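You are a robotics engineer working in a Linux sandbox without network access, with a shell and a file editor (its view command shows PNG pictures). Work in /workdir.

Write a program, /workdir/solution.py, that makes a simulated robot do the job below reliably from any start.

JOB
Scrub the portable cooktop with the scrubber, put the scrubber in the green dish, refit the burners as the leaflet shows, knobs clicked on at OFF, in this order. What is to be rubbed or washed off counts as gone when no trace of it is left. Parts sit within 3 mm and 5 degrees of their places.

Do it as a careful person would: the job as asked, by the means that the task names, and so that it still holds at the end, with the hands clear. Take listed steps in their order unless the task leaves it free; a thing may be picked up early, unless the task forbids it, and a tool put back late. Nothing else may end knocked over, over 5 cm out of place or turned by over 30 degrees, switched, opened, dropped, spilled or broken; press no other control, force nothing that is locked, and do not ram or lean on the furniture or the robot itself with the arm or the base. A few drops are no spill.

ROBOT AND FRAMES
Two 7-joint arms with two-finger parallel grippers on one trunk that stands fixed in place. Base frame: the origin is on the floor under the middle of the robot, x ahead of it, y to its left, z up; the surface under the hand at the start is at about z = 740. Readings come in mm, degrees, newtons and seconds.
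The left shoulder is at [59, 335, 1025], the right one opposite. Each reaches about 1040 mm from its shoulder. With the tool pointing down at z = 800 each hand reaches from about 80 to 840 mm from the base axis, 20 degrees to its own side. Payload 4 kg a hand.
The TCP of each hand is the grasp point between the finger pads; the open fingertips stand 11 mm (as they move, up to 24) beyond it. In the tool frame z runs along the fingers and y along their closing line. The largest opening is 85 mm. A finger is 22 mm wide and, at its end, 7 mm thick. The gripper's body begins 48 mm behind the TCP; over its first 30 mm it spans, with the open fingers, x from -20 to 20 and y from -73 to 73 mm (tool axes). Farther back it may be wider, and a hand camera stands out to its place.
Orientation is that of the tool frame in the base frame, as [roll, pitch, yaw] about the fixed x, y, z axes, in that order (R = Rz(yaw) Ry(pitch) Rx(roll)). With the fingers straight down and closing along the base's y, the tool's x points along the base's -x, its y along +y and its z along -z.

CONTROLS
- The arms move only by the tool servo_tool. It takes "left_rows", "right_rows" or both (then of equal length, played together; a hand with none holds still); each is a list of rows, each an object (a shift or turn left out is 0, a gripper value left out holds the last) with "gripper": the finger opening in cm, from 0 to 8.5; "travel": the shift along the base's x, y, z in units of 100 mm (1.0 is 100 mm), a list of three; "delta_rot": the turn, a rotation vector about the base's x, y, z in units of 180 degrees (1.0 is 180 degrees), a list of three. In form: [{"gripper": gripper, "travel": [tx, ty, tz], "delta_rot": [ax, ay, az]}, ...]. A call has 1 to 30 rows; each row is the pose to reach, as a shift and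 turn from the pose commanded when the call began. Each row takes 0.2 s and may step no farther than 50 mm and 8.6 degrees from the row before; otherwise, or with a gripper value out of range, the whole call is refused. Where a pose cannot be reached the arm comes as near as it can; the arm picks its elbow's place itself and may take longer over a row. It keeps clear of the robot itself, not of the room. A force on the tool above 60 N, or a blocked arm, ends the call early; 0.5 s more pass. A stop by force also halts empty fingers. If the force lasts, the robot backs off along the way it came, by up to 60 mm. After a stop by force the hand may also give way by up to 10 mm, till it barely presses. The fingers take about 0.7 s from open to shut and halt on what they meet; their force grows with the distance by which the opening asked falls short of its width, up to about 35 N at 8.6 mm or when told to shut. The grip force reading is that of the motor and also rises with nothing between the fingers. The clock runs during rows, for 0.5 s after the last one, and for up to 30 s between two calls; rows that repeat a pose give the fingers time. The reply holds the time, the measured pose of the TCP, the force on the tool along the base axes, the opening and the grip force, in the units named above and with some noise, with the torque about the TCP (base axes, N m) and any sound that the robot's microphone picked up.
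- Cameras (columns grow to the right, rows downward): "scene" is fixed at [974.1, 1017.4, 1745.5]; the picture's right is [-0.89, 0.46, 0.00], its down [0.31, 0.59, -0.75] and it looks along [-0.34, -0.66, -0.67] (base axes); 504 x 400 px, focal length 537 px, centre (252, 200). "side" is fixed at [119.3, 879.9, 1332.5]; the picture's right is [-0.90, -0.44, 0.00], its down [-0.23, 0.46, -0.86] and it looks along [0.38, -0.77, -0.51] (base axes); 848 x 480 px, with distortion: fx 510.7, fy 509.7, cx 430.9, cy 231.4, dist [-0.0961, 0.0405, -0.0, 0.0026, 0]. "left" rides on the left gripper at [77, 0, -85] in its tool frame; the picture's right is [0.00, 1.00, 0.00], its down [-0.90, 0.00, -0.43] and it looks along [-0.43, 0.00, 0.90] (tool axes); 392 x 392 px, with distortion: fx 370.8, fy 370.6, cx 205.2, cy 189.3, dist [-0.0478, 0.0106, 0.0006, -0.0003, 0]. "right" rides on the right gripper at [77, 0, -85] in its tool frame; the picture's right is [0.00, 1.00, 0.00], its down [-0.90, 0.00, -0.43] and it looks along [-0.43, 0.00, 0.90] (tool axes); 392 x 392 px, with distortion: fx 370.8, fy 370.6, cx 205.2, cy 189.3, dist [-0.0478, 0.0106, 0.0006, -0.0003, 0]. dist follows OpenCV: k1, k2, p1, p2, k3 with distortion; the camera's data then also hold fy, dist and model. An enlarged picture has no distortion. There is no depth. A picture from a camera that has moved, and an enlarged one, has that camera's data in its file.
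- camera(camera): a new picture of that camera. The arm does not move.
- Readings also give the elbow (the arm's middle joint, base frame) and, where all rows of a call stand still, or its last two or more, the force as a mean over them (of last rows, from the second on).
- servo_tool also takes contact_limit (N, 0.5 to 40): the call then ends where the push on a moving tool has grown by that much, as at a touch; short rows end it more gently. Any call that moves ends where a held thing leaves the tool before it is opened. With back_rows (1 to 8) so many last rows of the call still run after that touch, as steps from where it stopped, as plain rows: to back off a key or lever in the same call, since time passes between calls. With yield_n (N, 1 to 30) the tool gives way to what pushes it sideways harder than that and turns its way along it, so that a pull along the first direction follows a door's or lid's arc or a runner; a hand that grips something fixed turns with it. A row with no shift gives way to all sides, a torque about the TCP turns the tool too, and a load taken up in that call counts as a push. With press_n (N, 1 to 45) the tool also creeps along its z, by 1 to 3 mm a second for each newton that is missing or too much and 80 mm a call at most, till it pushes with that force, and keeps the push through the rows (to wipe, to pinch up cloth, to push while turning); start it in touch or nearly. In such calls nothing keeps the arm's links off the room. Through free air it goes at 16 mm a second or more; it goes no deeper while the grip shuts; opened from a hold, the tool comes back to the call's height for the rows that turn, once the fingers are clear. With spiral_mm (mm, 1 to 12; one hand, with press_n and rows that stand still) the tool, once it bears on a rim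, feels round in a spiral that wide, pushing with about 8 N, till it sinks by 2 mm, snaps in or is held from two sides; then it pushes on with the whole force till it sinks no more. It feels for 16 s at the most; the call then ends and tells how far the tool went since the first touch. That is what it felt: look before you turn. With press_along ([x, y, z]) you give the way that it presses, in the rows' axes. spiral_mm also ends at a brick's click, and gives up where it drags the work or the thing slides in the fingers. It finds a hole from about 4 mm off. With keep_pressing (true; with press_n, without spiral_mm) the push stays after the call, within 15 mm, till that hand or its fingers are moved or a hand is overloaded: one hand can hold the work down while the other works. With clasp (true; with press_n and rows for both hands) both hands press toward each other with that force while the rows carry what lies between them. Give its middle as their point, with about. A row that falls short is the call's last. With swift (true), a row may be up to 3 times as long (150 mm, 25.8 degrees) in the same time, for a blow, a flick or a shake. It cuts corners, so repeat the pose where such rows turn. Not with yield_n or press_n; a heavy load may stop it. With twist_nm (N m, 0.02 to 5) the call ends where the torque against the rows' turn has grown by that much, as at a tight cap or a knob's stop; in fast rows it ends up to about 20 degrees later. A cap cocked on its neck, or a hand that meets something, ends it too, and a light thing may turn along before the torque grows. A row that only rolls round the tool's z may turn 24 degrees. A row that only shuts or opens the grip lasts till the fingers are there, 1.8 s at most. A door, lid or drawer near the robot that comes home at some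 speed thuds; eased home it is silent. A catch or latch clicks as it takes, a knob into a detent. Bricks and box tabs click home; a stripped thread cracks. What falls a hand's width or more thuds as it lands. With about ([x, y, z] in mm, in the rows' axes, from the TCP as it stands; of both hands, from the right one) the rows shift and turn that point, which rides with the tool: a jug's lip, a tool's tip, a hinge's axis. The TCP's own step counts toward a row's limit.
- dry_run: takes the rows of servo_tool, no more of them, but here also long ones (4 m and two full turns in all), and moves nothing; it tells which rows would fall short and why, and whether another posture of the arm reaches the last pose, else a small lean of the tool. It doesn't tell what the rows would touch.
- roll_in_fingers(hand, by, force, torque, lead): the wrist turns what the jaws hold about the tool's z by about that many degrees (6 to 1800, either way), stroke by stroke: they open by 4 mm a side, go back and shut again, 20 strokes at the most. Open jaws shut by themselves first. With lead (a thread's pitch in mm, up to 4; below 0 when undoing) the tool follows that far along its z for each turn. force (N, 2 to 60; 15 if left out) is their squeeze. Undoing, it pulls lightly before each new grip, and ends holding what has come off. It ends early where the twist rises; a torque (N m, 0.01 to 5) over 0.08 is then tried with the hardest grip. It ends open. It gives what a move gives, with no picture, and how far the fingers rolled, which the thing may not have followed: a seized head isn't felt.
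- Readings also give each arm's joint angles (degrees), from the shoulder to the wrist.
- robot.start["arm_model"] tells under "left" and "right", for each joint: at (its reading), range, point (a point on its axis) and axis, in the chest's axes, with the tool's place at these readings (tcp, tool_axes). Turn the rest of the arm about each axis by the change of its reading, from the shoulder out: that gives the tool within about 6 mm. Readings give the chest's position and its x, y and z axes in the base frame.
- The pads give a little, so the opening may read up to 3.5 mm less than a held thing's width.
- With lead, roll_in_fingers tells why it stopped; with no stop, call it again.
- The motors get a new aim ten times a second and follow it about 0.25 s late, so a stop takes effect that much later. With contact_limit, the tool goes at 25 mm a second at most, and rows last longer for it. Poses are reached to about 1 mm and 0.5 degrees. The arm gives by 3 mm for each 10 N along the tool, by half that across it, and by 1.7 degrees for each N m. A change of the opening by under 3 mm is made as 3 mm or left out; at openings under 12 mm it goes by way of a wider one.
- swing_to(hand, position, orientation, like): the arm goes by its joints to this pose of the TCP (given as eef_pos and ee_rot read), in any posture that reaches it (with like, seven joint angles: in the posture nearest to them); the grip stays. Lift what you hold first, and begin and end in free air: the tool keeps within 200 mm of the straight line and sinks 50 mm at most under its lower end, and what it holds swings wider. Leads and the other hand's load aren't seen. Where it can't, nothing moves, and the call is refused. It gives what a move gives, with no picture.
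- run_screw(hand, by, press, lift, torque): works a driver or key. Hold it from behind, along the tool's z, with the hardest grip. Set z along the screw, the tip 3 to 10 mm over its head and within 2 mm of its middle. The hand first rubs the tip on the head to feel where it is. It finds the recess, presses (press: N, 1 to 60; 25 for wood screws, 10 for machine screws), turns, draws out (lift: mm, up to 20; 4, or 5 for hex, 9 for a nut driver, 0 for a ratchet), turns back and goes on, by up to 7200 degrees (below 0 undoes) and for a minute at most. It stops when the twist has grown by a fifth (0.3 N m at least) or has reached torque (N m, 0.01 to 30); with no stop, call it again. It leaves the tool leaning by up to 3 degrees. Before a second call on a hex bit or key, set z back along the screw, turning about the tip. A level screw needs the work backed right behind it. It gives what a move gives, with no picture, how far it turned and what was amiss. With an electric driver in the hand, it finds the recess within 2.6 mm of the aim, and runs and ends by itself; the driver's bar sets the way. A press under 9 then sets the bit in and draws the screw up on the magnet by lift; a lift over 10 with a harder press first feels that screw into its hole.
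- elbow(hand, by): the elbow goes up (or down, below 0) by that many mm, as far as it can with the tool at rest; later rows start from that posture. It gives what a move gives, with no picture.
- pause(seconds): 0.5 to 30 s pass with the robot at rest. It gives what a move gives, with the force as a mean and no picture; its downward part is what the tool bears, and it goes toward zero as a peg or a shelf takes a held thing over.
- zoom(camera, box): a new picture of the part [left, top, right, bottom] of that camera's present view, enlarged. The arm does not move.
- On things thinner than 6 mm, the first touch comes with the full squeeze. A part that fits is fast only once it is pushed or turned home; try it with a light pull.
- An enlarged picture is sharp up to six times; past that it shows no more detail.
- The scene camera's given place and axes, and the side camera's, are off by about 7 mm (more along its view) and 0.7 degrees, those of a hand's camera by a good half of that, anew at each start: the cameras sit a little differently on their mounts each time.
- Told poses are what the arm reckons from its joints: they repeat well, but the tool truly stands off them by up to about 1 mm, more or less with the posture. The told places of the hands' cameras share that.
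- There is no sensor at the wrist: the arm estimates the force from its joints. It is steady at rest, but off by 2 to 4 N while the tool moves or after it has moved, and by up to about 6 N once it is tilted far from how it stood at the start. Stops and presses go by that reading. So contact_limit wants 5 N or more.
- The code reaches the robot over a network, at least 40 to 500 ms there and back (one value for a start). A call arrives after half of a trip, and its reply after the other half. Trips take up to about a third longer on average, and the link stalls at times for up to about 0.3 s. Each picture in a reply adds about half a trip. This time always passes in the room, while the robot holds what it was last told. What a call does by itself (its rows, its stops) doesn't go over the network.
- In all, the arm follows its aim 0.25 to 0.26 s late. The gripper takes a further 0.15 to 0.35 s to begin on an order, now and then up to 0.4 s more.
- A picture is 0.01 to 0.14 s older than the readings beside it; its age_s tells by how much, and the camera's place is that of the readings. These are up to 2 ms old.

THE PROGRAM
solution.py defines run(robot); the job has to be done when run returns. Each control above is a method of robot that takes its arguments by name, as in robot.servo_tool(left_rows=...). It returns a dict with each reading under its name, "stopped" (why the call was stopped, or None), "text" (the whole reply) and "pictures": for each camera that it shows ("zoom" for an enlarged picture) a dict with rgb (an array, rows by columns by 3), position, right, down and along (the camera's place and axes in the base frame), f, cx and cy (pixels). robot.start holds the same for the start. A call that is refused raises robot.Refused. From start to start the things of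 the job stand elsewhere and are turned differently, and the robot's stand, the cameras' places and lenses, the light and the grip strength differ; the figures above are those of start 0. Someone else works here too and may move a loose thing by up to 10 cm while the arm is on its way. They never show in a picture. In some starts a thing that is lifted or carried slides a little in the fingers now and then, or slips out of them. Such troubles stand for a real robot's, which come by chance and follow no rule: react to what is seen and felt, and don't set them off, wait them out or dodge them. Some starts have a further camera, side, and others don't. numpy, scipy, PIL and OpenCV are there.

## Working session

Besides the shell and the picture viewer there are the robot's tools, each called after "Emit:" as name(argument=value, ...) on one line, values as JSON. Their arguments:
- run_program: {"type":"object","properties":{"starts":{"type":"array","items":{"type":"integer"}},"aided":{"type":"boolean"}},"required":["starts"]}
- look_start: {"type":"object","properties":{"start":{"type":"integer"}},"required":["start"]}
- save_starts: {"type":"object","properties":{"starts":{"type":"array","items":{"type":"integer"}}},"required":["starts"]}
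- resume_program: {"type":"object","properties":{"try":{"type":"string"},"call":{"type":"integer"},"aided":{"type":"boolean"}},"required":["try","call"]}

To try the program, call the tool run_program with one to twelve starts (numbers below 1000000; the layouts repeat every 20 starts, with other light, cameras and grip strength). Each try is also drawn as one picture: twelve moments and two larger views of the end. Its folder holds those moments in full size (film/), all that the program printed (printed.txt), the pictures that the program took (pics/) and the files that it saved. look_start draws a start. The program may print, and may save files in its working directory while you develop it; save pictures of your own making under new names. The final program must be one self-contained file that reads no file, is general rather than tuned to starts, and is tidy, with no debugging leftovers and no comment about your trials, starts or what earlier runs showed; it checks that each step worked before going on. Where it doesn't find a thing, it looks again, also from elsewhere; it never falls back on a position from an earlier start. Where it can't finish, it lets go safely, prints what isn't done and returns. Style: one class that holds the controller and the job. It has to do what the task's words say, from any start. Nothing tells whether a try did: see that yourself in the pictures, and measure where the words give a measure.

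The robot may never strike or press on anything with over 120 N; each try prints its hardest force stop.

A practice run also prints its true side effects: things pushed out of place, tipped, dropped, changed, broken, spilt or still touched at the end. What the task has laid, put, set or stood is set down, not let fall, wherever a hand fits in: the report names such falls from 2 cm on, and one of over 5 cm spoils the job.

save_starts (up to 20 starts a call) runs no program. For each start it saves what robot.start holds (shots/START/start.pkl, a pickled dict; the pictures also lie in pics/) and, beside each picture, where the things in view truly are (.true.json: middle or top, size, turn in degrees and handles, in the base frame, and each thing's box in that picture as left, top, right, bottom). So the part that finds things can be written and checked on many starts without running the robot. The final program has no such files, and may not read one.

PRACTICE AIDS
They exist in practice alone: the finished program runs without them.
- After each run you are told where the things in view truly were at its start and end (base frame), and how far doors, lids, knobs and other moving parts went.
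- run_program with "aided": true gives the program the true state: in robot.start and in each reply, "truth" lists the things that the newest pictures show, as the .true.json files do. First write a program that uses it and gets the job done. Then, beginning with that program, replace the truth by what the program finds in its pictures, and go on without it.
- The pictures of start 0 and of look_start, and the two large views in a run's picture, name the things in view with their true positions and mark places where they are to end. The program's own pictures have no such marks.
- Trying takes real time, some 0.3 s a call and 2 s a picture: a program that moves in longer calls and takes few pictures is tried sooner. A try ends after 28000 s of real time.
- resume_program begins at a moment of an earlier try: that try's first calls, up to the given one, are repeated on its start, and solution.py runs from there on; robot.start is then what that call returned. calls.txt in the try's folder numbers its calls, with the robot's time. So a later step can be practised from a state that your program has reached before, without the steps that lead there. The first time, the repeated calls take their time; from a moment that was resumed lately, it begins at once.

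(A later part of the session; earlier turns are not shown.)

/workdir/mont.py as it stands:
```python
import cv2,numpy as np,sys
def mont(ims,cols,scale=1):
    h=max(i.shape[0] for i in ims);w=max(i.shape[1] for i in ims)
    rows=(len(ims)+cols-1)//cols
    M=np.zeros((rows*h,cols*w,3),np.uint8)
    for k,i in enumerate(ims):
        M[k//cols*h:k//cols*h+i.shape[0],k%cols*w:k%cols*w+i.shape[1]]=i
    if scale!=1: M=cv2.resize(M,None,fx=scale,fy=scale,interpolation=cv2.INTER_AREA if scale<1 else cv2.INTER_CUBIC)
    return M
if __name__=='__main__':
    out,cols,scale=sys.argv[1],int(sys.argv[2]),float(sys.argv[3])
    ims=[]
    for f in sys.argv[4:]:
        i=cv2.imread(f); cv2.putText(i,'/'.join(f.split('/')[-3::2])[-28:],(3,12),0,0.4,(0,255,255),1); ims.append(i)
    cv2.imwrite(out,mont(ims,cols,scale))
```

Emit:
run_program(starts=[21,23,25,26,27,28,29,31,34,35,36,37], aided=true)

```text
start 21: the program ran to its end; ended at 18 s after 10 calls; force stops 0; side effects: none; picture: runs/008_start21/film.png
truly, at the start (base frame, mm): scrubber middle [504.0, -355.0, 766.0], turned -13.0 degrees; portable cooktop middle [459.0, 66.0, 783.0], turned -91.0 degrees; green dish top [506.0, -216.0, 749.0], turned -92.0 degrees; large burner head middle [444.0, 440.0, 755.0], turned -90.0 degrees; large burner cap middle [444.0, 345.0, 752.0], turned -90.0 degrees; pan support middle [325.0, 390.0, 771.0], turned -90.0 degrees; small burner head middle [426.0, -228.0, 755.0], turned -91.0 degrees; small burner cap middle [424.0, -323.0, 752.0], turned -91.0 degrees; pan support middle [306.0, -276.0, 771.0], turned -91.0 degrees; burner knob middle [558.0, 557.0, 754.0], turned -89.0 degrees; burner knob middle [515.0, 371.0, 758.0], turned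 -65.0 degrees; green dish middle [506.0, -216.0, 752.0], turned -92.0 degrees; scrubber tray middle [393.0, -278.0, 745.0], turned -91.0 degrees; knob tray middle [412.0, 390.0, 745.0], turned -90.0 degrees; portable cooktop leaflet middle [755.0, 74.0, 873.0], turned -92.0 degrees
truly, at the end (base frame, mm): scrubber middle [504.0, -355.0, 766.0], turned -13.0 degrees; portable cooktop middle [459.0, 66.0, 783.0], turned -91.0 degrees; green dish top [506.0, -216.0, 749.0], turned -92.0 degrees; large burner head middle [444.0, 440.0, 755.0], turned -90.0 degrees; large burner cap middle [444.0, 345.0, 752.0], turned -90.0 degrees; pan support middle [325.0, 390.0, 771.0], turned -90.0 degrees; small burner head middle [426.0, -228.0, 755.0], turned -91.0 degrees; small burner cap middle [424.0, -323.0, 752.0], turned -91.0 degrees; pan support middle [306.0, -276.0, 771.0], turned -91.0 degrees; burner knob middle [558.0, 557.0, 754.0], turned -89.0 degrees; burner knob middle [515.0, 371.0, 758.0], turned -65.0 degrees
move [380.0, -380.0, 1120.0] -90 -> right [380.1, -380.6, 1120.5] [180.0, -0.1, 90.0] F [1.4, -0.2, -0.1] T [0.15, 0.2, 0.01] w 85.2 0.1 q [-46, 3, -39, 90, 1, 87, 97] None 3.0 []
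move [447.1, 60.0, 1200.1] 180 -> left [447.6, 59.7, 1200.2] [180.0, -25.5, 0.1] F [-0.7, 1.2, 0.1] T [-0.11, -0.02, -0.2] w 85.2 0.0 q [31, 9, -18, 74, 22, 80, -50] None 9.2 []
move [596.1, 66.0, 1200.1] 180 -> left [596.0, 66.5, 1199.9] [-179.9, -25.5, 0.1] F [0.1, -0.1, 1.0] T [-0.07, 0.05, -0.15] w 85.2 0.1 q [25, 25, -14, 51, 21, 83, -36] None 11.3 []
move [456.1, 426.0, 1200.1] 180 -> left [455.5, 426.2, 1200.6] [179.8, -25.7, 0.0] F [0.8, -1.0, 0.6] T [0.24, -0.01, -0.02] w 85.2 0.0 q [-12, -4, 6, 88, -8, 72, 20] None 14.2 []
move [456.1, -314.0, 1200.1] 180 -> right [456.4, -313.5, 1200.3] [-179.9, -25.5, -0.2] F [0.6, -0.7, 0.6] T [0.38, 0.0, 0.08] w 85.2 0.0 q [-51, -8, -44, 88, -9, 72, 7] None 17.8 []

start 23: the program ran to its end; ended at 17 s after 10 calls; force stops 0; side effects: none; picture: runs/008_start23/film.png
truly, at the start (base frame, mm): scrubber middle [536.0, -392.0, 766.0], turned -50.0 degrees; portable cooktop middle [379.0, 12.0, 783.0], turned 89.0 degrees; green dish top [523.0, -273.0, 749.0], turned -94.0 degrees; large burner head middle [430.0, 400.0, 755.0], turned -94.0 degrees; large burner cap middle [424.0, 305.0, 752.0], turned -94.0 degrees; pan support middle [308.0, 358.0, 771.0], turned -94.0 degrees; small burner head middle [434.0, -271.0, 755.0], turned -94.0 degrees; small burner cap middle [427.0, -366.0, 752.0], turned -94.0 degrees; pan support middle [312.0, -312.0, 771.0], turned -94.0 degrees; burner knob middle [541.0, 415.0, 758.0], turned 143.0 degrees; burner knob middle [507.0, 334.0, 758.0], turned -135.0 degrees; green dish middle [523.0, -273.0, 752.0], turned -94.0 degrees; scrubber tray middle [399.0, -319.0, 745.0], turned -94.0 degrees; portable cooktop leaflet middle [754.0, 45.0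, 873.0], turned -101.0 degrees; knob tray middle [395.0, 352.0, 745.0], turned -94.0 degrees
truly, at the end (base frame, mm): scrubber middle [536.0, -392.0, 766.0], turned -50.0 degrees; portable cooktop middle [379.0, 12.0, 783.0], turned 89.0 degrees; green dish top [523.0, -273.0, 749.0], turned -94.0 degrees; large burner head middle [430.0, 400.0, 755.0], turned -94.0 degrees; large burner cap middle [424.0, 305.0, 752.0], turned -94.0 degrees; pan support middle [308.0, 358.0, 771.0], turned -94.0 degrees; small burner head middle [434.0, -271.0, 755.0], turned -94.0 degrees; small burner cap middle [427.0, -366.0, 752.0], turned -94.0 degrees; pan support middle [312.0, -312.0, 771.0], turned -94.0 degrees; burner knob middle [541.0, 415.0, 758.0], turned 143.0 degrees; burner knob middle [507.0, 334.0, 758.0], turned -135.0 degrees
move [380.0, -380.0, 1120.0] -90 -> right [380.0, -380.9, 1120.6] [179.9, -0.1, 89.6] F [0.1, 0.4, 0.2] T [-0.19, 0.03, -0.11] w 85.1 0.0 q [-74, 8, -74, 90, 8, 87, 89] None 3.0 []
move [447.1, 60.0, 1200.1] 180 -> left [447.0, 59.7, 1200.4] [179.9, -25.6, 0.2] F [-0.1, 0.2, -0.7] T [0.09, 0.24, 0.2] w 85.1 0.0 q [42, 8, -5, 74, 19, 79, -48] None 9.1 []
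move [516.1, 12.0, 1200.1] 180 -> left [516.9, 12.5, 1199.4] [-179.9, -25.2, -0.4] F [-1.5, 1.2, 0.3] T [-0.13, 0.1, 0.18] w 85.1 0.0 q [41, 20, -4, 58, 19, 83, -44] None 10.4 []
move [376.1, 372.0, 1200.1] 180 -> left [375.7, 371.7, 1200.4] [179.9, -25.7, 0.1] F [0.4, -0.6, 0.4] T [0.35, 0.21, 0.24] w 85.1 0.1 q [24, -20, 21, 98, 8, 74, -3] None 13.1 []
move [376.1, -368.0, 1200.1] 180 -> right [376.2, -367.2, 1200.3] [-179.9, -25.5, 0.1] F [0.4, -1.1, 0.0] T [-0.05, -0.09, 0.06] w 85.1 0.0 q [-95, -29, -36, 96, -39, 92, 53] None 16.4 []

start 25: the program ran to its end; ended at 17 s after 10 calls; force stops 0; side effects: none; picture: runs/008_start25/film.png
truly, at the start (base frame, mm): scrubber middle [535.0, -418.0, 762.0], turned 7.0 degrees; portable cooktop middle [413.0, 106.0, 783.0], turned -91.0 degrees; green dish top [582.0, -165.0, 749.0], turned -90.0 degrees; large burner head middle [494.0, 490.0, 755.0], turned -90.0 degrees; large burner cap middle [494.0, 395.0, 752.0], turned -90.0 degrees; pan support middle [375.0, 440.0, 771.0], turned -90.0 degrees; small burner head middle [498.0, -196.0, 755.0], turned 131.0 degrees; small burner cap middle [494.0, -265.0, 752.0], turned -90.0 degrees; pan support middle [375.0, -220.0, 771.0], turned -90.0 degrees; burner knob middle [579.0, 439.0, 758.0], turned -178.0 degrees; burner knob middle [693.0, 376.0, 754.0], turned -146.0 degrees; scrubber tray middle [462.0, -220.0, 745.0], turned -90.0 degrees; green dish middle [582.0, -165.0, 752.0], turned -90.0 degrees
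truly, at the end (base frame, mm): scrubber middle [535.0, -418.0, 762.0], turned 7.0 degrees; portable cooktop middle [413.0, 106.0, 783.0], turned -91.0 degrees; green dish top [582.0, -165.0, 749.0], turned -90.0 degrees; large burner head middle [494.0, 490.0, 755.0], turned -90.0 degrees; large burner cap middle [494.0, 395.0, 752.0], turned -90.0 degrees; pan support middle [375.0, 440.0, 771.0], turned -90.0 degrees; small burner head middle [498.0, -196.0, 755.0], turned 131.0 degrees; small burner cap middle [494.0, -265.0, 752.0], turned -90.0 degrees; pan support middle [375.0, -220.0, 771.0], turned -90.0 degrees; burner knob middle [579.0, 439.0, 758.0], turned -178.0 degrees; burner knob middle [693.0, 376.0, 754.0], turned -146.0 degrees
move [380.0, -380.0, 1120.0] -90 -> right [379.4, -380.0, 1120.0] [179.9, -0.2, 89.9] F [0.8, 1.4, 0.0] T [-0.15, 0.15, -0.06] w 85.3 0.1 q [-28, 1, -20, 91, 0, 87, 98] None 3.0 []
move [447.1, 60.0, 1200.1] 180 -> left [447.2, 59.6, 1200.0] [179.8, -25.6, 0.2] F [2.7, -0.4, 0.4] T [0.08, 0.34, 0.02] w 85.3 0.0 q [40, 8, -7, 75, 19, 79, -48] None 9.1 []
move [550.1, 106.0, 1200.1] 180 -> left [550.7, 106.9, 1200.5] [-180.0, -25.4, 0.0] F [3.7, 1.0, -0.1] T [-0.25, 0.42, -0.09] w 85.3 0.1 q [29, 15, -3, 65, 14, 77, -33] None 10.6 []
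move [410.1, 466.0, 1200.1] 180 -> left [408.9, 465.4, 1200.2] [180.0, -25.5, 0.0] F [2.8, -1.0, 1.0] T [0.24, 0.39, 0.15] w 85.3 0.0 q [2, -9, 27, 91, -6, 74, 26] None 13.4 []
move [410.1, -274.0, 1200.1] 180 -> right [410.6, -274.5, 1199.9] [-179.8, -25.7, -0.1] F [-0.3, 0.2, 0.9] T [-0.06, -0.08, -0.08] w 85.3 0.0 q [-35, -14, -32, 93, -9, 73, 1] None 16.9 []

start 26: the program ran to its end; ended at 17 s after 10 calls; force stops 0; side effects: none; picture: runs/008_start26/film.png
truly, at the start (base frame, mm): scrubber middle [448.0, -459.0, 762.0], turned -91.0 degrees; portable cooktop middle [480.0, 56.0, 783.0], turned -89.0 degrees; green dish top [582.0, -215.0, 749.0], turned -90.0 degrees; large burner head middle [493.0, 413.0, 755.0], turned 4.0 degrees; large burner cap middle [481.0, 340.0, 752.0], turned -88.0 degrees; pan support middle [361.0, 380.0, 771.0], turned -88.0 degrees; small burner head middle [494.0, -220.0, 755.0], turned -90.0 degrees; small burner cap middle [510.0, -327.0, 752.0], turned 42.0 degrees; pan support middle [375.0, -270.0, 771.0], turned -90.0 degrees; burner knob middle [587.0, 478.0, 758.0], turned 70.0 degrees; burner knob middle [594.0, 319.0, 758.0], turned 39.0 degrees; knob tray middle [448.0, 384.0, 745.0], turned -88.0 degrees; portable cooktop leaflet middle [794.0, 117.0, 873.0], turned -101.0 degrees; scrubber tray middle [462.0, -270.0, 745.0], turned -90.0 degrees; green dish middle [582.0, -215.0, 752.0], turned -90.0 degrees
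truly, at the end (base frame, mm): scrubber middle [448.0, -459.0, 762.0], turned -91.0 degrees; portable cooktop middle [480.0, 56.0, 783.0], turned -89.0 degrees; green dish top [582.0, -215.0, 749.0], turned -90.0 degrees; large burner head middle [493.0, 413.0, 755.0], turned 4.0 degrees; large burner cap middle [481.0, 340.0, 752.0], turned -88.0 degrees; pan support middle [361.0, 380.0, 771.0], turned -88.0 degrees; small burner head middle [494.0, -220.0, 755.0], turned -90.0 degrees; small burner cap middle [510.0, -327.0, 752.0], turned 42.0 degrees; pan support middle [375.0, -270.0, 771.0], turned -90.0 degrees; burner knob middle [587.0, 478.0, 758.0], turned 70.0 degrees; burner knob middle [594.0, 319.0, 758.0], turned 39.0 degrees
move [380.0, -380.0, 1120.0] -90 -> right [379.8, -380.3, 1120.6] [179.9, 0.0, 89.9] F [0.0, 1.2, -0.8] T [-0.24, 0.12, -0.01] w 85.0 0.0 q [-63, 4, -58, 90, 4, 87, 94] None 3.0 []
move [447.1, 60.0, 1200.1] 180 -> left [447.2, 60.2, 1200.5] [179.8, -25.4, 0.1] F [0.1, 0.7, -0.9] T [-0.01, -0.03, -0.08] w 85.0 0.0 q [30, 9, -20, 74, 22, 80, -50] None 9.0 []
move [617.1, 56.0, 1200.1] 180 -> left [617.1, 56.5, 1199.5] [-179.8, -25.6, 0.0] F [-1.3, -0.4, -0.3] T [0.11, -0.14, -0.14] w 85.0 0.0 q [25, 29, -16, 45, 23, 85, -36] None 11.0 []
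move [477.1, 416.0, 1200.1] 180 -> left [476.7, 415.5, 1200.5] [179.9, -25.5, 0.0] F [-0.9, 0.4, -0.9] T [0.01, -0.12, -0.1] w 85.0 0.1 q [-16, -2, 0, 86, -7, 71, 17] None 13.8 []
move [477.1, -324.0, 1200.1] 180 -> right [477.3, -324.0, 1200.4] [-179.7, -25.7, -0.2] F [1.1, -0.6, 0.0] T [-0.07, 0.08, -0.04] w 85.0 0.1 q [-63, -5, -56, 86, -8, 71, 7] None 17.1 []

start 27: the program ran to its end; ended at 18 s after 10 calls; force stops 0; side effects: none; picture: runs/008_start27/film.png
truly, at the start (base frame, mm): scrubber middle [693.0, -385.0, 762.0], turned -46.0 degrees; portable cooktop middle [484.0, 109.0, 783.0], turned -85.0 degrees; green dish top [632.0, -165.0, 749.0], turned -90.0 degrees; large burner head middle [549.0, 496.0, 755.0], turned -95.0 degrees; large burner cap middle [541.0, 401.0, 752.0], turned -95.0 degrees; pan support middle [420.0, 424.0, 771.0], turned 0.0 degrees; small burner head middle [544.0, -170.0, 755.0], turned -90.0 degrees; small burner cap middle [544.0, -265.0, 752.0], turned -90.0 degrees; pan support middle [425.0, -220.0, 771.0], turned -90.0 degrees; burner knob middle [638.0, 524.0, 758.0], turned -133.0 degrees; burner knob middle [655.0, 370.0, 758.0], turned 38.0 degrees; scrubber tray middle [512.0, -220.0, 745.0], turned -90.0 degrees; green dish middle [632.0, -165.0, 752.0], turned -90.0 degrees
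truly, at the end (base frame, mm): scrubber middle [693.0, -385.0, 762.0], turned -46.0 degrees; portable cooktop middle [484.0, 109.0, 783.0], turned -85.0 degrees; green dish top [632.0, -165.0, 749.0], turned -90.0 degrees; large burner head middle [549.0, 496.0, 755.0], turned -95.0 degrees; large burner cap middle [541.0, 401.0, 752.0], turned -95.0 degrees; pan support middle [420.0, 424.0, 771.0], turned 0.0 degrees; small burner head middle [544.0, -170.0, 755.0], turned -90.0 degrees; small burner cap middle [544.0, -265.0, 752.0], turned -90.0 degrees; pan support middle [425.0, -220.0, 771.0], turned -90.0 degrees; burner knob middle [638.0, 524.0, 758.0], turned -133.0 degrees; burner knob middle [655.0, 370.0, 758.0], turned 38.0 degrees
move [380.0, -380.0, 1120.0] -90 -> right [379.5, -380.0, 1120.1] [-179.9, -0.1, 89.7] F [0.7, 0.7, 0.4] T [-0.06, 0.06, 0.14] w 85.2 0.1 q [-34, 2, -26, 90, 0, 87, 97] None 3.0 []
move [447.1, 60.0, 1200.1] 180 -> left [447.3, 59.7, 1199.8] [-179.9, -25.6, -0.1] F [-0.9, 1.7, 0.5] T [-0.29, -0.04, -0.19] w 85.2 0.1 q [41, 8, -6, 74, 20, 79, -48] None 9.1 []
move [621.1, 109.0, 1200.1] 180 -> left [621.2, 109.8, 1200.5] [-179.9, -25.6, -0.1] F [-0.3, 1.3, 1.3] T [-0.3, -0.01, -0.18] w 85.2 0.1 q [26, 24, -2, 52, 12, 80, -27] None 11.3 []
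move [481.1, 469.0, 1200.1] 180 -> left [480.7, 468.5, 1199.8] [-180.0, -25.4, 0.1] F [0.1, -1.2, 0.9] T [0.28, 0.05, -0.02] w 85.2 0.1 q [-11, 0, 14, 83, -11, 73, 27] None 14.1 []
move [481.1, -271.0, 1200.1] 180 -> right [481.3, -271.3, 1200.7] [-179.9, -25.6, -0.2] F [-1.6, -0.3, -1.5] T [0.12, -0.34, 0.1] w 85.2 0.1 q [-23, -2, -32, 85, 3, 71, -9] None 17.5 []

start 28: the program ran to its end; ended at 19 s after 10 calls; force stops 0; side effects: none; picture: runs/008_start28/film.png
truly, at the start (base frame, mm): scrubber middle [586.0, -359.0, 766.0], turned 15.0 degrees; portable cooktop middle [471.0, 9.0, 783.0], turned -88.0 degrees; green dish top [588.0, -266.0, 749.0], turned -88.0 degrees; large burner head middle [505.0, 399.0, 755.0], turned 90.0 degrees; large burner cap middle [505.0, 281.0, 752.0], turned 41.0 degrees; pan support middle [378.0, 345.0, 771.0], turned -92.0 degrees; small burner head middle [501.0, -275.0, 755.0], turned -88.0 degrees; small burner cap middle [512.0, -357.0, 752.0], turned -15.0 degrees; pan support middle [384.0, -329.0, 771.0], turned -88.0 degrees; burner knob middle [597.0, 402.0, 758.0], turned 126.0 degrees; burner knob middle [601.0, 313.0, 758.0], turned 125.0 degrees; scrubber tray middle [471.0, -326.0, 745.0], turned -88.0 degrees; knob tray middle [465.0, 342.0, 745.0], turned -92.0 degrees; green dish middle [588.0, -266.0, 752.0], turned -88.0 degrees
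truly, at the end (base frame, mm): scrubber middle [586.0, -359.0, 766.0], turned 15.0 degrees; portable cooktop middle [471.0, 9.0, 783.0], turned -88.0 degrees; green dish top [588.0, -266.0, 749.0], turned -88.0 degrees; large burner head middle [505.0, 399.0, 755.0], turned 90.0 degrees; large burner cap middle [505.0, 281.0, 752.0], turned 41.0 degrees; pan support middle [378.0, 345.0, 771.0], turned -92.0 degrees; small burner head middle [501.0, -275.0, 755.0], turned -88.0 degrees; small burner cap middle [512.0, -357.0, 752.0], turned -15.0 degrees; pan support middle [384.0, -329.0, 771.0], turned -88.0 degrees; burner knob middle [597.0, 402.0, 758.0], turned 126.0 degrees; burner knob middle [601.0, 313.0, 758.0], turned 125.0 degrees
move [380.0, -380.0, 1120.0] -90 -> right [379.4, -380.1, 1119.9] [179.8, -0.3, 89.9] F [0.0, 1.2, 0.7] T [-0.14, 0.18, 0.07] w 85.0 0.1 q [-49, 3, -42, 90, 1, 86, 97] None 3.1 []
move [447.1, 60.0, 1200.1] 180 -> left [447.0, 60.2, 1200.7] [-179.9, -25.6, 0.1] F [0.8, -0.9, 1.8] T [0.21, 0.19, 0.21] w 85.0 0.1 q [40, 8, -7, 74, 20, 79, -48] None 9.4 []
move [608.1, 9.0, 1200.1] 180 -> left [608.0, 8.7, 1199.3] [-179.9, -25.6, 0.0] F [0.7, 1.1, 2.2] T [-0.1, 0.22, 0.05] w 85.0 0.1 q [36, 32, -4, 39, 18, 88, -36] None 11.7 []
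move [468.1, 369.0, 1200.1] 180 -> left [467.9, 369.7, 1200.0] [179.8, -25.4, 0.1] F [0.8, -2.4, 1.3] T [0.34, 0.12, 0.27] w 85.0 0.1 q [2, -5, 9, 88, -2, 71, 7] None 14.8 []
move [468.1, -371.0, 1200.1] 180 -> right [468.9, -371.3, 1201.1] [-179.5, -25.4, -0.1] F [-0.9, 0.8, -3.4] T [-0.18, -0.31, -0.19] w 85.0 0.0 q [-49, -4, -35, 86, -9, 72, 14] None 18.5 []

start 29: the program ran to its end; ended at 20 s after 10 calls; force stops 0; side effects: none; picture: runs/008_start29/film.png
truly, at the start (base frame, mm): scrubber middle [612.0, -252.0, 766.0], turned 8.0 degrees; portable cooktop middle [418.0, 114.0, 783.0], turned -92.0 degrees; green dish top [592.0, -162.0, 749.0], turned -91.0 degrees; large burner head middle [471.0, 488.0, 755.0], turned -89.0 degrees; large burner cap middle [472.0, 393.0, 752.0], turned -89.0 degrees; pan support middle [353.0, 436.0, 771.0], turned -89.0 degrees; small burner head middle [504.0, -166.0, 755.0], turned -91.0 degrees; small burner cap middle [502.0, -261.0, 752.0], turned -91.0 degrees; pan support middle [384.0, -214.0, 771.0], turned -91.0 degrees; burner knob middle [712.0, 530.0, 754.0], turned 158.0 degrees; burner knob middle [555.0, 474.0, 758.0], turned -144.0 degrees; green dish middle [592.0, -162.0, 752.0], turned -91.0 degrees; scrubber tray middle [471.0, -215.0, 745.0], turned -91.0 degrees; knob tray middle [440.0, 437.0, 745.0], turned -89.0 degrees; portable cooktop leaflet middle [783.0, 151.0, 873.0], turned -107.0 degrees
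truly, at the end (base frame, mm): scrubber middle [612.0, -252.0, 766.0], turned 8.0 degrees; portable cooktop middle [418.0, 114.0, 783.0], turned -92.0 degrees; green dish top [592.0, -162.0, 749.0], turned -91.0 degrees; large burner head middle [471.0, 488.0, 755.0], turned -89.0 degrees; large burner cap middle [472.0, 393.0, 752.0], turned -89.0 degrees; pan support middle [353.0, 436.0, 771.0], turned -89.0 degrees; small burner head middle [504.0, -166.0, 755.0], turned -91.0 degrees; small burner cap middle [502.0, -261.0, 752.0], turned -91.0 degrees; pan support middle [384.0, -214.0, 771.0], turned -91.0 degrees; burner knob middle [712.0, 530.0, 754.0], turned 158.0 degrees; burner knob middle [555.0, 474.0, 758.0], turned -144.0 degrees
move [380.0, -380.0, 1120.0] -90 -> right [379.6, -380.9, 1120.4] [179.8, -0.1, 89.7] F [-0.1, 0.1, -0.4] T [0.03, 0.11, -0.15] w 85.1 0.1 q [-29, 1, -20, 91, 0, 87, 98] None 3.0 []
move [447.1, 60.0, 1200.1] 180 -> left [447.5, 59.9, 1200.3] [179.9, -25.3, -0.2] F [0.2, -1.3, -1.8] T [-0.08, -0.09, -0.16] w 85.1 0.2 q [176, -12, 118, 76, 31, 82, -55] None 9.6 []
move [555.1, 114.0, 1200.1] 180 -> left [555.6, 114.3, 1199.6] [179.9, -25.4, 0.1] F [1.4, -1.0, -1.3] T [-0.25, 0.09, -0.04] w 85.1 0.1 q [167, -24, 111, 67, 42, 85, -48] None 11.6 []
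move [415.1, 474.0, 1200.1] 180 -> left [414.3, 473.9, 1200.6] [180.0, -25.7, 0.0] F [1.7, -2.5, -0.9] T [0.22, 0.19, 0.11] w 85.1 0.0 q [75, -36, 51, 91, 37, 86, -17] None 15.4 []
move [415.1, -266.0, 1200.1] 180 -> right [414.8, -266.0, 1200.3] [179.8, -25.5, 0.0] F [1.0, -1.6, -0.2] T [0.29, 0.25, 0.13] w 85.1 0.1 q [-33, -13, -34, 92, -6, 73, -1] None 19.1 []

start 31: the program ran to its end; ended at 17 s after 10 calls; force stops 0; side effects: none; picture: runs/008_start31/film.png
truly, at the start (base frame, mm): scrubber middle [675.0, -289.0, 762.0], turned -2.0 degrees; portable cooktop middle [480.0, 170.0, 783.0], turned -92.0 degrees; green dish top [580.0, -114.0, 749.0], turned -90.0 degrees; large burner head middle [494.0, 540.0, 755.0], turned -90.0 degrees; large burner cap middle [494.0, 445.0, 752.0], turned -90.0 degrees; pan support middle [375.0, 490.0, 771.0], turned -90.0 degrees; small burner head middle [492.0, -119.0, 755.0], turned -90.0 degrees; small burner cap middle [496.0, -200.0, 752.0], turned 9.0 degrees; pan support middle [374.0, -170.0, 771.0], turned -90.0 degrees; burner knob middle [581.0, 477.0, 758.0], turned 33.0 degrees; burner knob middle [716.0, 389.0, 754.0], turned -118.0 degrees; knob tray middle [462.0, 490.0, 745.0], turned -90.0 degrees; scrubber tray middle [461.0, -169.0, 745.0], turned -90.0 degrees; green dish middle [580.0, -114.0, 752.0], turned -90.0 degrees
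truly, at the end (base frame, mm): scrubber middle [675.0, -289.0, 762.0], turned -2.0 degrees; portable cooktop middle [480.0, 170.0, 783.0], turned -92.0 degrees; green dish top [580.0, -114.0, 749.0], turned -90.0 degrees; large burner head middle [494.0, 540.0, 755.0], turned -90.0 degrees; large burner cap middle [494.0, 445.0, 752.0], turned -90.0 degrees; pan support middle [375.0, 490.0, 771.0], turned -90.0 degrees; small burner head middle [492.0, -119.0, 755.0], turned -90.0 degrees; small burner cap middle [496.0, -200.0, 752.0], turned 9.0 degrees; pan support middle [374.0, -170.0, 771.0], turned -90.0 degrees; burner knob middle [581.0, 477.0, 758.0], turned 33.0 degrees; burner knob middle [716.0, 389.0, 754.0], turned -118.0 degrees
move [380.0, -380.0, 1120.0] -90 -> right [379.7, -380.8, 1120.5] [180.0, -0.2, 90.0] F [0.2, 1.6, -0.9] T [-0.33, 0.06, 0.02] w 85.2 0.1 q [7, 1, 16, 91, 0, 87, 99] None 3.0 []
move [447.1, 60.0, 1200.1] 180 -> left [446.9, 60.3, 1200.3] [-179.8, -25.4, -0.1] F [-2.1, 0.8, 0.4] T [-0.13, -0.29, 0.01] w 85.2 0.1 q [75, 8, 34, 75, 12, 78, -41] None 8.9 []
move [617.1, 170.0, 1200.1] 180 -> left [617.7, 170.0, 1199.9] [179.9, -25.6, 0.1] F [-1.5, 1.2, 0.1] T [-0.13, -0.16, -0.14] w 85.2 0.2 q [43, 21, 39, 60, -10, 76, -9] None 10.7 []
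move [477.1, 530.0, 1200.1] 180 -> left [475.7, 529.5, 1200.0] [179.9, -25.7, 0.1] F [-1.6, 1.2, 0.9] T [-0.06, -0.18, -0.14] w 85.2 0.0 q [10, 4, 52, 80, -21, 77, 41] None 13.3 []
move [477.1, -210.0, 1200.1] 180 -> right [477.3, -208.9, 1199.0] [180.0, -25.3, -0.1] F [-0.7, 0.0, 1.0] T [0.02, -0.12, 0.08] w 85.2 0.0 q [21, 0, 0, 84, 10, 72, -23] None 16.7 []

start 34: the program ran to its end; ended at 17 s after 10 calls; force stops 0; side effects: none; picture: runs/008_start34/film.png
truly, at the start (base frame, mm): scrubber middle [415.0, -466.0, 762.0], turned 33.0 degrees; portable cooktop middle [377.0, 66.0, 783.0], turned -91.0 degrees; green dish top [546.0, -211.0, 749.0], turned -93.0 degrees; large burner head middle [436.0, 434.0, 755.0], turned -90.0 degrees; large burner cap middle [436.0, 339.0, 752.0], turned -90.0 degrees; pan support middle [317.0, 384.0, 771.0], turned -90.0 degrees; small burner head middle [458.0, -212.0, 755.0], turned -93.0 degrees; small burner cap middle [453.0, -307.0, 752.0], turned -93.0 degrees; pan support middle [344.0, -265.0, 771.0], turned -90.0 degrees; burner knob middle [636.0, 482.0, 754.0], turned 99.0 degrees; burner knob middle [519.0, 338.0, 758.0], turned -55.0 degrees; green dish middle [546.0, -211.0, 752.0], turned -93.0 degrees; scrubber tray middle [423.0, -260.0, 745.0], turned -93.0 degrees; portable cooktop leaflet middle [726.0, 118.0, 873.0], turned -81.0 degrees; knob tray middle [404.0, 384.0, 745.0], turned -90.0 degrees
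truly, at the end (base frame, mm): scrubber middle [415.0, -466.0, 762.0], turned 33.0 degrees; portable cooktop middle [377.0, 66.0, 783.0], turned -91.0 degrees; green dish top [546.0, -211.0, 749.0], turned -93.0 degrees; large burner head middle [436.0, 434.0, 755.0], turned -90.0 degrees; large burner cap middle [436.0, 339.0, 752.0], turned -90.0 degrees; pan support middle [317.0, 384.0, 771.0], turned -90.0 degrees; small burner head middle [458.0, -212.0, 755.0], turned -93.0 degrees; small burner cap middle [453.0, -307.0, 752.0], turned -93.0 degrees; pan support middle [344.0, -265.0, 771.0], turned -90.0 degrees; burner knob middle [636.0, 482.0, 754.0], turned 99.0 degrees; burner knob middle [519.0, 338.0, 758.0], turned -55.0 degrees
move [380.0, -380.0, 1120.0] -90 -> right [379.0, -380.5, 1119.9] [179.8, 0.0, 89.7] F [0.4, -0.1, 0.7] T [0.03, 0.06, -0.1] w 85.0 0.0 q [-36, 2, -28, 91, 1, 86, 97] None 3.0 []
move [447.1, 60.0, 1200.1] 180 -> left [446.8, 60.1, 1200.1] [179.9, -25.7, 0.2] F [-1.6, -1.7, -1.3] T [0.18, -0.39, 0.0] w 85.0 0.1 q [37, 8, -10, 75, 20, 79, -49] None 9.1 []
move [514.1, 66.0, 1200.1] 180 -> left [514.7, 65.6, 1199.2] [-179.9, -25.3, 0.0] F [0.2, -2.3, -0.4] T [0.17, 0.03, 0.07] w 85.0 0.1 q [33, 15, -8, 66, 19, 79, -41] None 10.4 []
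move [374.1, 426.0, 1200.1] 180 -> left [373.1, 426.2, 1201.2] [179.9, -25.5, -0.2] F [-0.4, -0.2, -0.8] T [0.02, -0.22, -0.03] w 85.0 0.1 q [13, -18, 25, 96, 2, 75, 13] None 13.2 []
move [374.1, -314.0, 1200.1] 180 -> right [374.2, -314.3, 1200.4] [179.9, -25.5, 0.1] F [-0.4, 0.0, 0.2] T [0.13, -0.19, -0.17] w 85.0 0.1 q [-51, -22, -29, 97, -20, 78, 21] None 16.5 []

start 35: the program ran to its end; ended at 20 s after 10 calls; force stops 0; side effects: none; picture: runs/008_start35/film.png
truly, at the start (base frame, mm): scrubber middle [641.0, -495.0, 762.0], turned -94.0 degrees; portable cooktop middle [387.0, -44.0, 783.0], turned -91.0 degrees; green dish top [532.0, -315.0, 749.0], turned -90.0 degrees; large burner head middle [444.0, 340.0, 755.0], turned -85.0 degrees; large burner cap middle [452.0, 245.0, 752.0], turned -85.0 degrees; pan support middle [330.0, 280.0, 771.0], turned -85.0 degrees; small burner head middle [444.0, -320.0, 755.0], turned -90.0 degrees; small burner cap middle [445.0, -379.0, 752.0], turned 0.0 degrees; pan support middle [325.0, -370.0, 771.0], turned -90.0 degrees; burner knob middle [522.0, 377.0, 758.0], turned 36.0 degrees; burner knob middle [535.0, 209.0, 758.0], turned 55.0 degrees; green dish middle [532.0, -315.0, 752.0], turned -90.0 degrees; scrubber tray middle [412.0, -370.0, 745.0], turned -90.0 degrees; knob tray middle [417.0, 287.0, 745.0], turned -85.0 degrees; portable cooktop leaflet middle [748.0, -76.0, 873.0], turned -79.0 degrees
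truly, at the end (base frame, mm): scrubber middle [641.0, -495.0, 762.0], turned -94.0 degrees; portable cooktop middle [387.0, -44.0, 783.0], turned -91.0 degrees; green dish top [532.0, -315.0, 749.0], turned -90.0 degrees; large burner head middle [444.0, 340.0, 755.0], turned -85.0 degrees; large burner cap middle [452.0, 245.0, 752.0], turned -85.0 degrees; pan support middle [330.0, 280.0, 771.0], turned -85.0 degrees; small burner head middle [444.0, -320.0, 755.0], turned -90.0 degrees; small burner cap middle [445.0, -379.0, 752.0], turned 0.0 degrees; pan support middle [325.0, -370.0, 771.0], turned -90.0 degrees; burner knob middle [522.0, 377.0, 758.0], turned 36.0 degrees; burner knob middle [535.0, 209.0, 758.0], turned 55.0 degrees
move [380.0, -380.0, 1120.0] -90 -> right [379.8, -380.2, 1120.1] [-180.0, -0.2, 89.6] F [0.2, 3.3, -1.5] T [-0.57, -0.02, -0.01] w 85.2 0.0 q [-69, 6, -67, 90, 6, 87, 92] None 3.1 []
move [447.1, 60.0, 1200.1] 180 -> left [447.3, 59.4, 1200.6] [-179.9, -25.5, 0.1] F [-0.5, -1.3, -0.2] T [0.31, 0.07, 0.06] w 85.2 0.1 q [51, 8, 6, 74, 17, 79, -46] None 9.6 []
move [524.1, -44.0, 1200.1] 180 -> left [523.8, -43.8, 1198.9] [-179.8, -25.4, 0.1] F [-1.1, -2.2, -2.3] T [0.36, -0.24, 0.1] w 85.2 0.1 q [53, 27, 10, 47, 13, 87, -43] None 11.7 []
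move [384.1, 316.0, 1200.1] 180 -> left [384.2, 316.6, 1200.6] [179.7, -25.6, -0.3] F [0.1, -0.1, -1.7] T [0.04, -0.08, 0.04] w 85.2 0.1 q [41, -19, 22, 97, 15, 76, -18] None 15.1 []
move [384.1, -424.0, 1200.1] 180 -> right [383.7, -424.3, 1200.7] [179.6, -25.3, 0.4] F [-0.6, 1.6, -0.1] T [-0.28, -0.02, -0.07] w 85.2 0.0 q [-94, -20, -39, 94, -33, 86, 52] None 19.1 []

start 36: the program ran to its end; ended at 18 s after 10 calls; force stops 0; side effects: none; picture: runs/008_start36/film.png
truly, at the start (base frame, mm): scrubber middle [525.0, -303.0, 766.0], turned -148.0 degrees; portable cooktop middle [440.0, 96.0, 783.0], turned -90.0 degrees; green dish top [548.0, -181.0, 749.0], turned -92.0 degrees; large burner head middle [440.0, 481.0, 755.0], turned -89.0 degrees; large burner cap middle [442.0, 386.0, 752.0], turned -89.0 degrees; pan support middle [322.0, 429.0, 771.0], turned -89.0 degrees; small burner head middle [460.0, -183.0, 755.0], turned -92.0 degrees; small burner cap middle [457.0, -278.0, 752.0], turned -92.0 degrees; pan support middle [340.0, -230.0, 771.0], turned -92.0 degrees; burner knob middle [720.0, 458.0, 754.0], turned 133.0 degrees; burner knob middle [546.0, 363.0, 758.0], turned 53.0 degrees; scrubber tray middle [427.0, -232.0, 745.0], turned -92.0 degrees; green dish middle [548.0, -181.0, 752.0], turned -92.0 degrees; knob tray middle [409.0, 430.0, 745.0], turned -89.0 degrees
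truly, at the end (base frame, mm): scrubber middle [525.0, -303.0, 766.0], turned -148.0 degrees; portable cooktop middle [440.0, 96.0, 783.0], turned -90.0 degrees; green dish top [548.0, -181.0, 749.0], turned -92.0 degrees; large burner head middle [440.0, 481.0, 755.0], turned -89.0 degrees; large burner cap middle [442.0, 386.0, 752.0], turned -89.0 degrees; pan support middle [322.0, 429.0, 771.0], turned -89.0 degrees; small burner head middle [460.0, -183.0, 755.0], turned -92.0 degrees; small burner cap middle [457.0, -278.0, 752.0], turned -92.0 degrees; pan support middle [340.0, -230.0, 771.0], turned -92.0 degrees; burner knob middle [720.0, 458.0, 754.0], turned 133.0 degrees; burner knob middle [546.0, 363.0, 758.0], turned 53.0 degrees
move [380.0, -380.0, 1120.0] -90 -> right [380.0, -380.6, 1120.2] [179.9, 0.0, 89.9] F [-1.1, 0.8, -0.5] T [-0.15, -0.39, 0.14] w 85.2 0.1 q [-35, 2, -26, 90, 1, 87, 98] None 3.0 []
move [447.1, 60.0, 1200.1] 180 -> left [447.3, 59.5, 1200.1] [179.9, -25.5, 0.2] F [2.2, 0.3, 0.3] T [0.07, 0.21, -0.1] w 85.2 0.0 q [37, 8, -10, 74, 20, 80, -49] None 9.2 []
move [577.1, 96.0, 1200.1] 180 -> left [576.9, 97.2, 1200.4] [179.9, -25.4, 0.1] F [1.1, -0.1, 0.8] T [0.06, -0.03, -0.1] w 85.2 0.0 q [27, 19, -6, 59, 16, 79, -33] None 11.0 []
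move [437.1, 456.0, 1200.1] 180 -> left [436.1, 455.0, 1199.8] [180.0, -25.6, -0.1] F [1.2, 0.0, 0.2] T [0.08, -0.1, -0.03] w 85.2 0.0 q [-5, -6, 18, 89, -8, 73, 25] None 13.9 []
move [437.1, -284.0, 1200.1] 180 -> right [437.8, -284.2, 1200.4] [-179.6, -25.7, -0.3] F [-0.2, -0.1, -2.0] T [-0.11, -0.23, -0.06] w 85.2 0.1 q [-38, -10, -36, 90, -7, 72, 1] None 17.3 []

start 37: the program ran to its end; ended at 21 s after 10 calls; force stops 0; side effects: none; picture: runs/008_start37/film.png
truly, at the start (base frame, mm): scrubber middle [631.0, -371.0, 766.0], turned -83.0 degrees; portable cooktop middle [558.0, 19.0, 783.0], turned -91.0 degrees; green dish top [618.0, -262.0, 749.0], turned -83.0 degrees; large burner head middle [532.0, 387.0, 755.0], turned -90.0 degrees; large burner cap middle [532.0, 292.0, 752.0], turned -90.0 degrees; pan support middle [413.0, 337.0, 771.0], turned -90.0 degrees; small burner head middle [531.0, -278.0, 755.0], turned -83.0 degrees; small burner cap middle [562.0, -351.0, 752.0], turned 8.0 degrees; pan support middle [419.0, -342.0, 771.0], turned -83.0 degrees; burner knob middle [679.0, 483.0, 754.0], turned 116.0 degrees; burner knob middle [615.0, 293.0, 758.0], turned -55.0 degrees; scrubber tray middle [505.0, -331.0, 745.0], turned -83.0 degrees; green dish middle [618.0, -262.0, 752.0], turned -83.0 degrees
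truly, at the end (base frame, mm): scrubber middle [631.0, -371.0, 766.0], turned -83.0 degrees; portable cooktop middle [558.0, 19.0, 783.0], turned -91.0 degrees; green dish top [618.0, -262.0, 749.0], turned -83.0 degrees; large burner head middle [532.0, 387.0, 755.0], turned -90.0 degrees; large burner cap middle [532.0, 292.0, 752.0], turned -90.0 degrees; pan support middle [413.0, 337.0, 771.0], turned -90.0 degrees; small burner head middle [531.0, -278.0, 755.0], turned -83.0 degrees; small burner cap middle [562.0, -351.0, 752.0], turned 8.0 degrees; pan support middle [419.0, -342.0, 771.0], turned -83.0 degrees; burner knob middle [679.0, 483.0, 754.0], turned 116.0 degrees; burner knob middle [615.0, 293.0, 758.0], turned -55.0 degrees
move [380.0, -380.0, 1120.0] -90 -> right [379.8, -380.9, 1120.3] [-180.0, 0.0, 90.0] F [1.4, 0.5, 1.4] T [0.13, 0.37, -0.07] w 85.3 0.0 q [-55, 3, -49, 90, 2, 87, 96] None 3.2 []
move [447.1, 60.0, 1200.1] 180 -> left [447.6, 59.9, 1200.3] [179.9, -25.6, 0.0] F [-0.2, 0.8, 1.4] T [-0.27, 0.03, -0.18] w 85.3 0.0 q [41, 8, -5, 75, 19, 79, -48] None 9.6 []
move [695.1, 19.0, 1200.1] 180 -> left [683.8, 21.2, 1199.4] [180.0, -25.7, -0.1] F [-0.1, 1.5, 0.0] T [-0.45, -0.08, -0.14] w 85.3 0.0 q [32, 50, 0, 2, 12, 104, -26] None 12.8 ['left hand out of reach, approached as far as the arm can: row 6 (row 6: joint 4 at its end (1 is at the shoulder); short by 12.0 mm and 0.0 degrees)']
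move [555.1, 379.0, 1200.1] 180 -> left [554.0, 378.8, 1200.4] [180.0, -25.7, -0.1] F [-0.5, 0.9, 1.8] T [-0.21, 0.01, -0.12] w 85.3 0.0 q [-5, 6, 3, 76, -4, 71, 8] None 16.8 []
move [555.1, -361.0, 1200.1] 180 -> right [555.3, -361.0, 1200.5] [-179.5, -25.5, -0.4] F [1.1, -0.7, 1.3] T [-0.08, 0.24, 0.01] w 85.3 0.1 q [-34, 9, -35, 75, 5, 71, 0] None 20.7 []
```

```bash
cd /workdir; ls runs; cut -c1-300 runs/*start25/printed.txt; python3 mont.py v/a.png 8 .63 runs/*start{21,23,25,26,27,28,29,31,34,35,36,37}/x_{left,mid,far,right}.png
```

```text
002_start0
003_start0
004_start0
005_start0
006_start0
007_start0
008_start21
008_start23
008_start25
008_start26
008_start27
008_start28
008_start29
008_start31
008_start34
008_start35
008_start36
008_start37
move [380.0, -380.0, 1120.0] -90 -> right [379.4, -380.0, 1120.0] [179.9, -0.2, 89.9] F [0.8, 1.4, 0.0] T [-0.15, 0.15, -0.06] w 85.3 0.1 q [-28, 1, -20, 91, 0, 87, 98] None 3.0 []
move [447.1, 60.0, 1200.1] 180 -> left [447.2, 59.6, 1200.0] [179.8, -25.6, 0.2] F [2.7, -0.4, 0.4] T [0.08, 0.34, 0.02] w 85.3 0.0 q [40, 8, -7, 75, 19, 79, -48] None 9.1 []
move [550.1, 106.0, 1200.1] 180 -> left [550.7, 106.9, 1200.5] [-180.0, -25.4, 0.0] F [3.7, 1.0, -0.1] T [-0.25, 0.42, -0.09] w 85.3 0.1 q [29, 15, -3, 65, 14, 77, -33] None 10.6 []
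move [410.1, 466.0, 1200.1] 180 -> left [408.9, 465.4, 1200.2] [180.0, -25.5, 0.0] F [2.8, -1.0, 1.0] T [0.24, 0.39, 0.15] w 85.3 0.0 q [2, -9, 27, 91, -6, 74, 26] None 13.4 []
move [410.1, -274.0, 1200.1] 180 -> right [410.6, -274.5, 1199.9] [-179.8, -25.7, -0.1] F [-0.3, 0.2, 0.9] T [-0.06, -0.08, -0.08] w 85.3 0.0 q [-35, -14, -32, 93, -9, 73, 1] None 16.9 []
```

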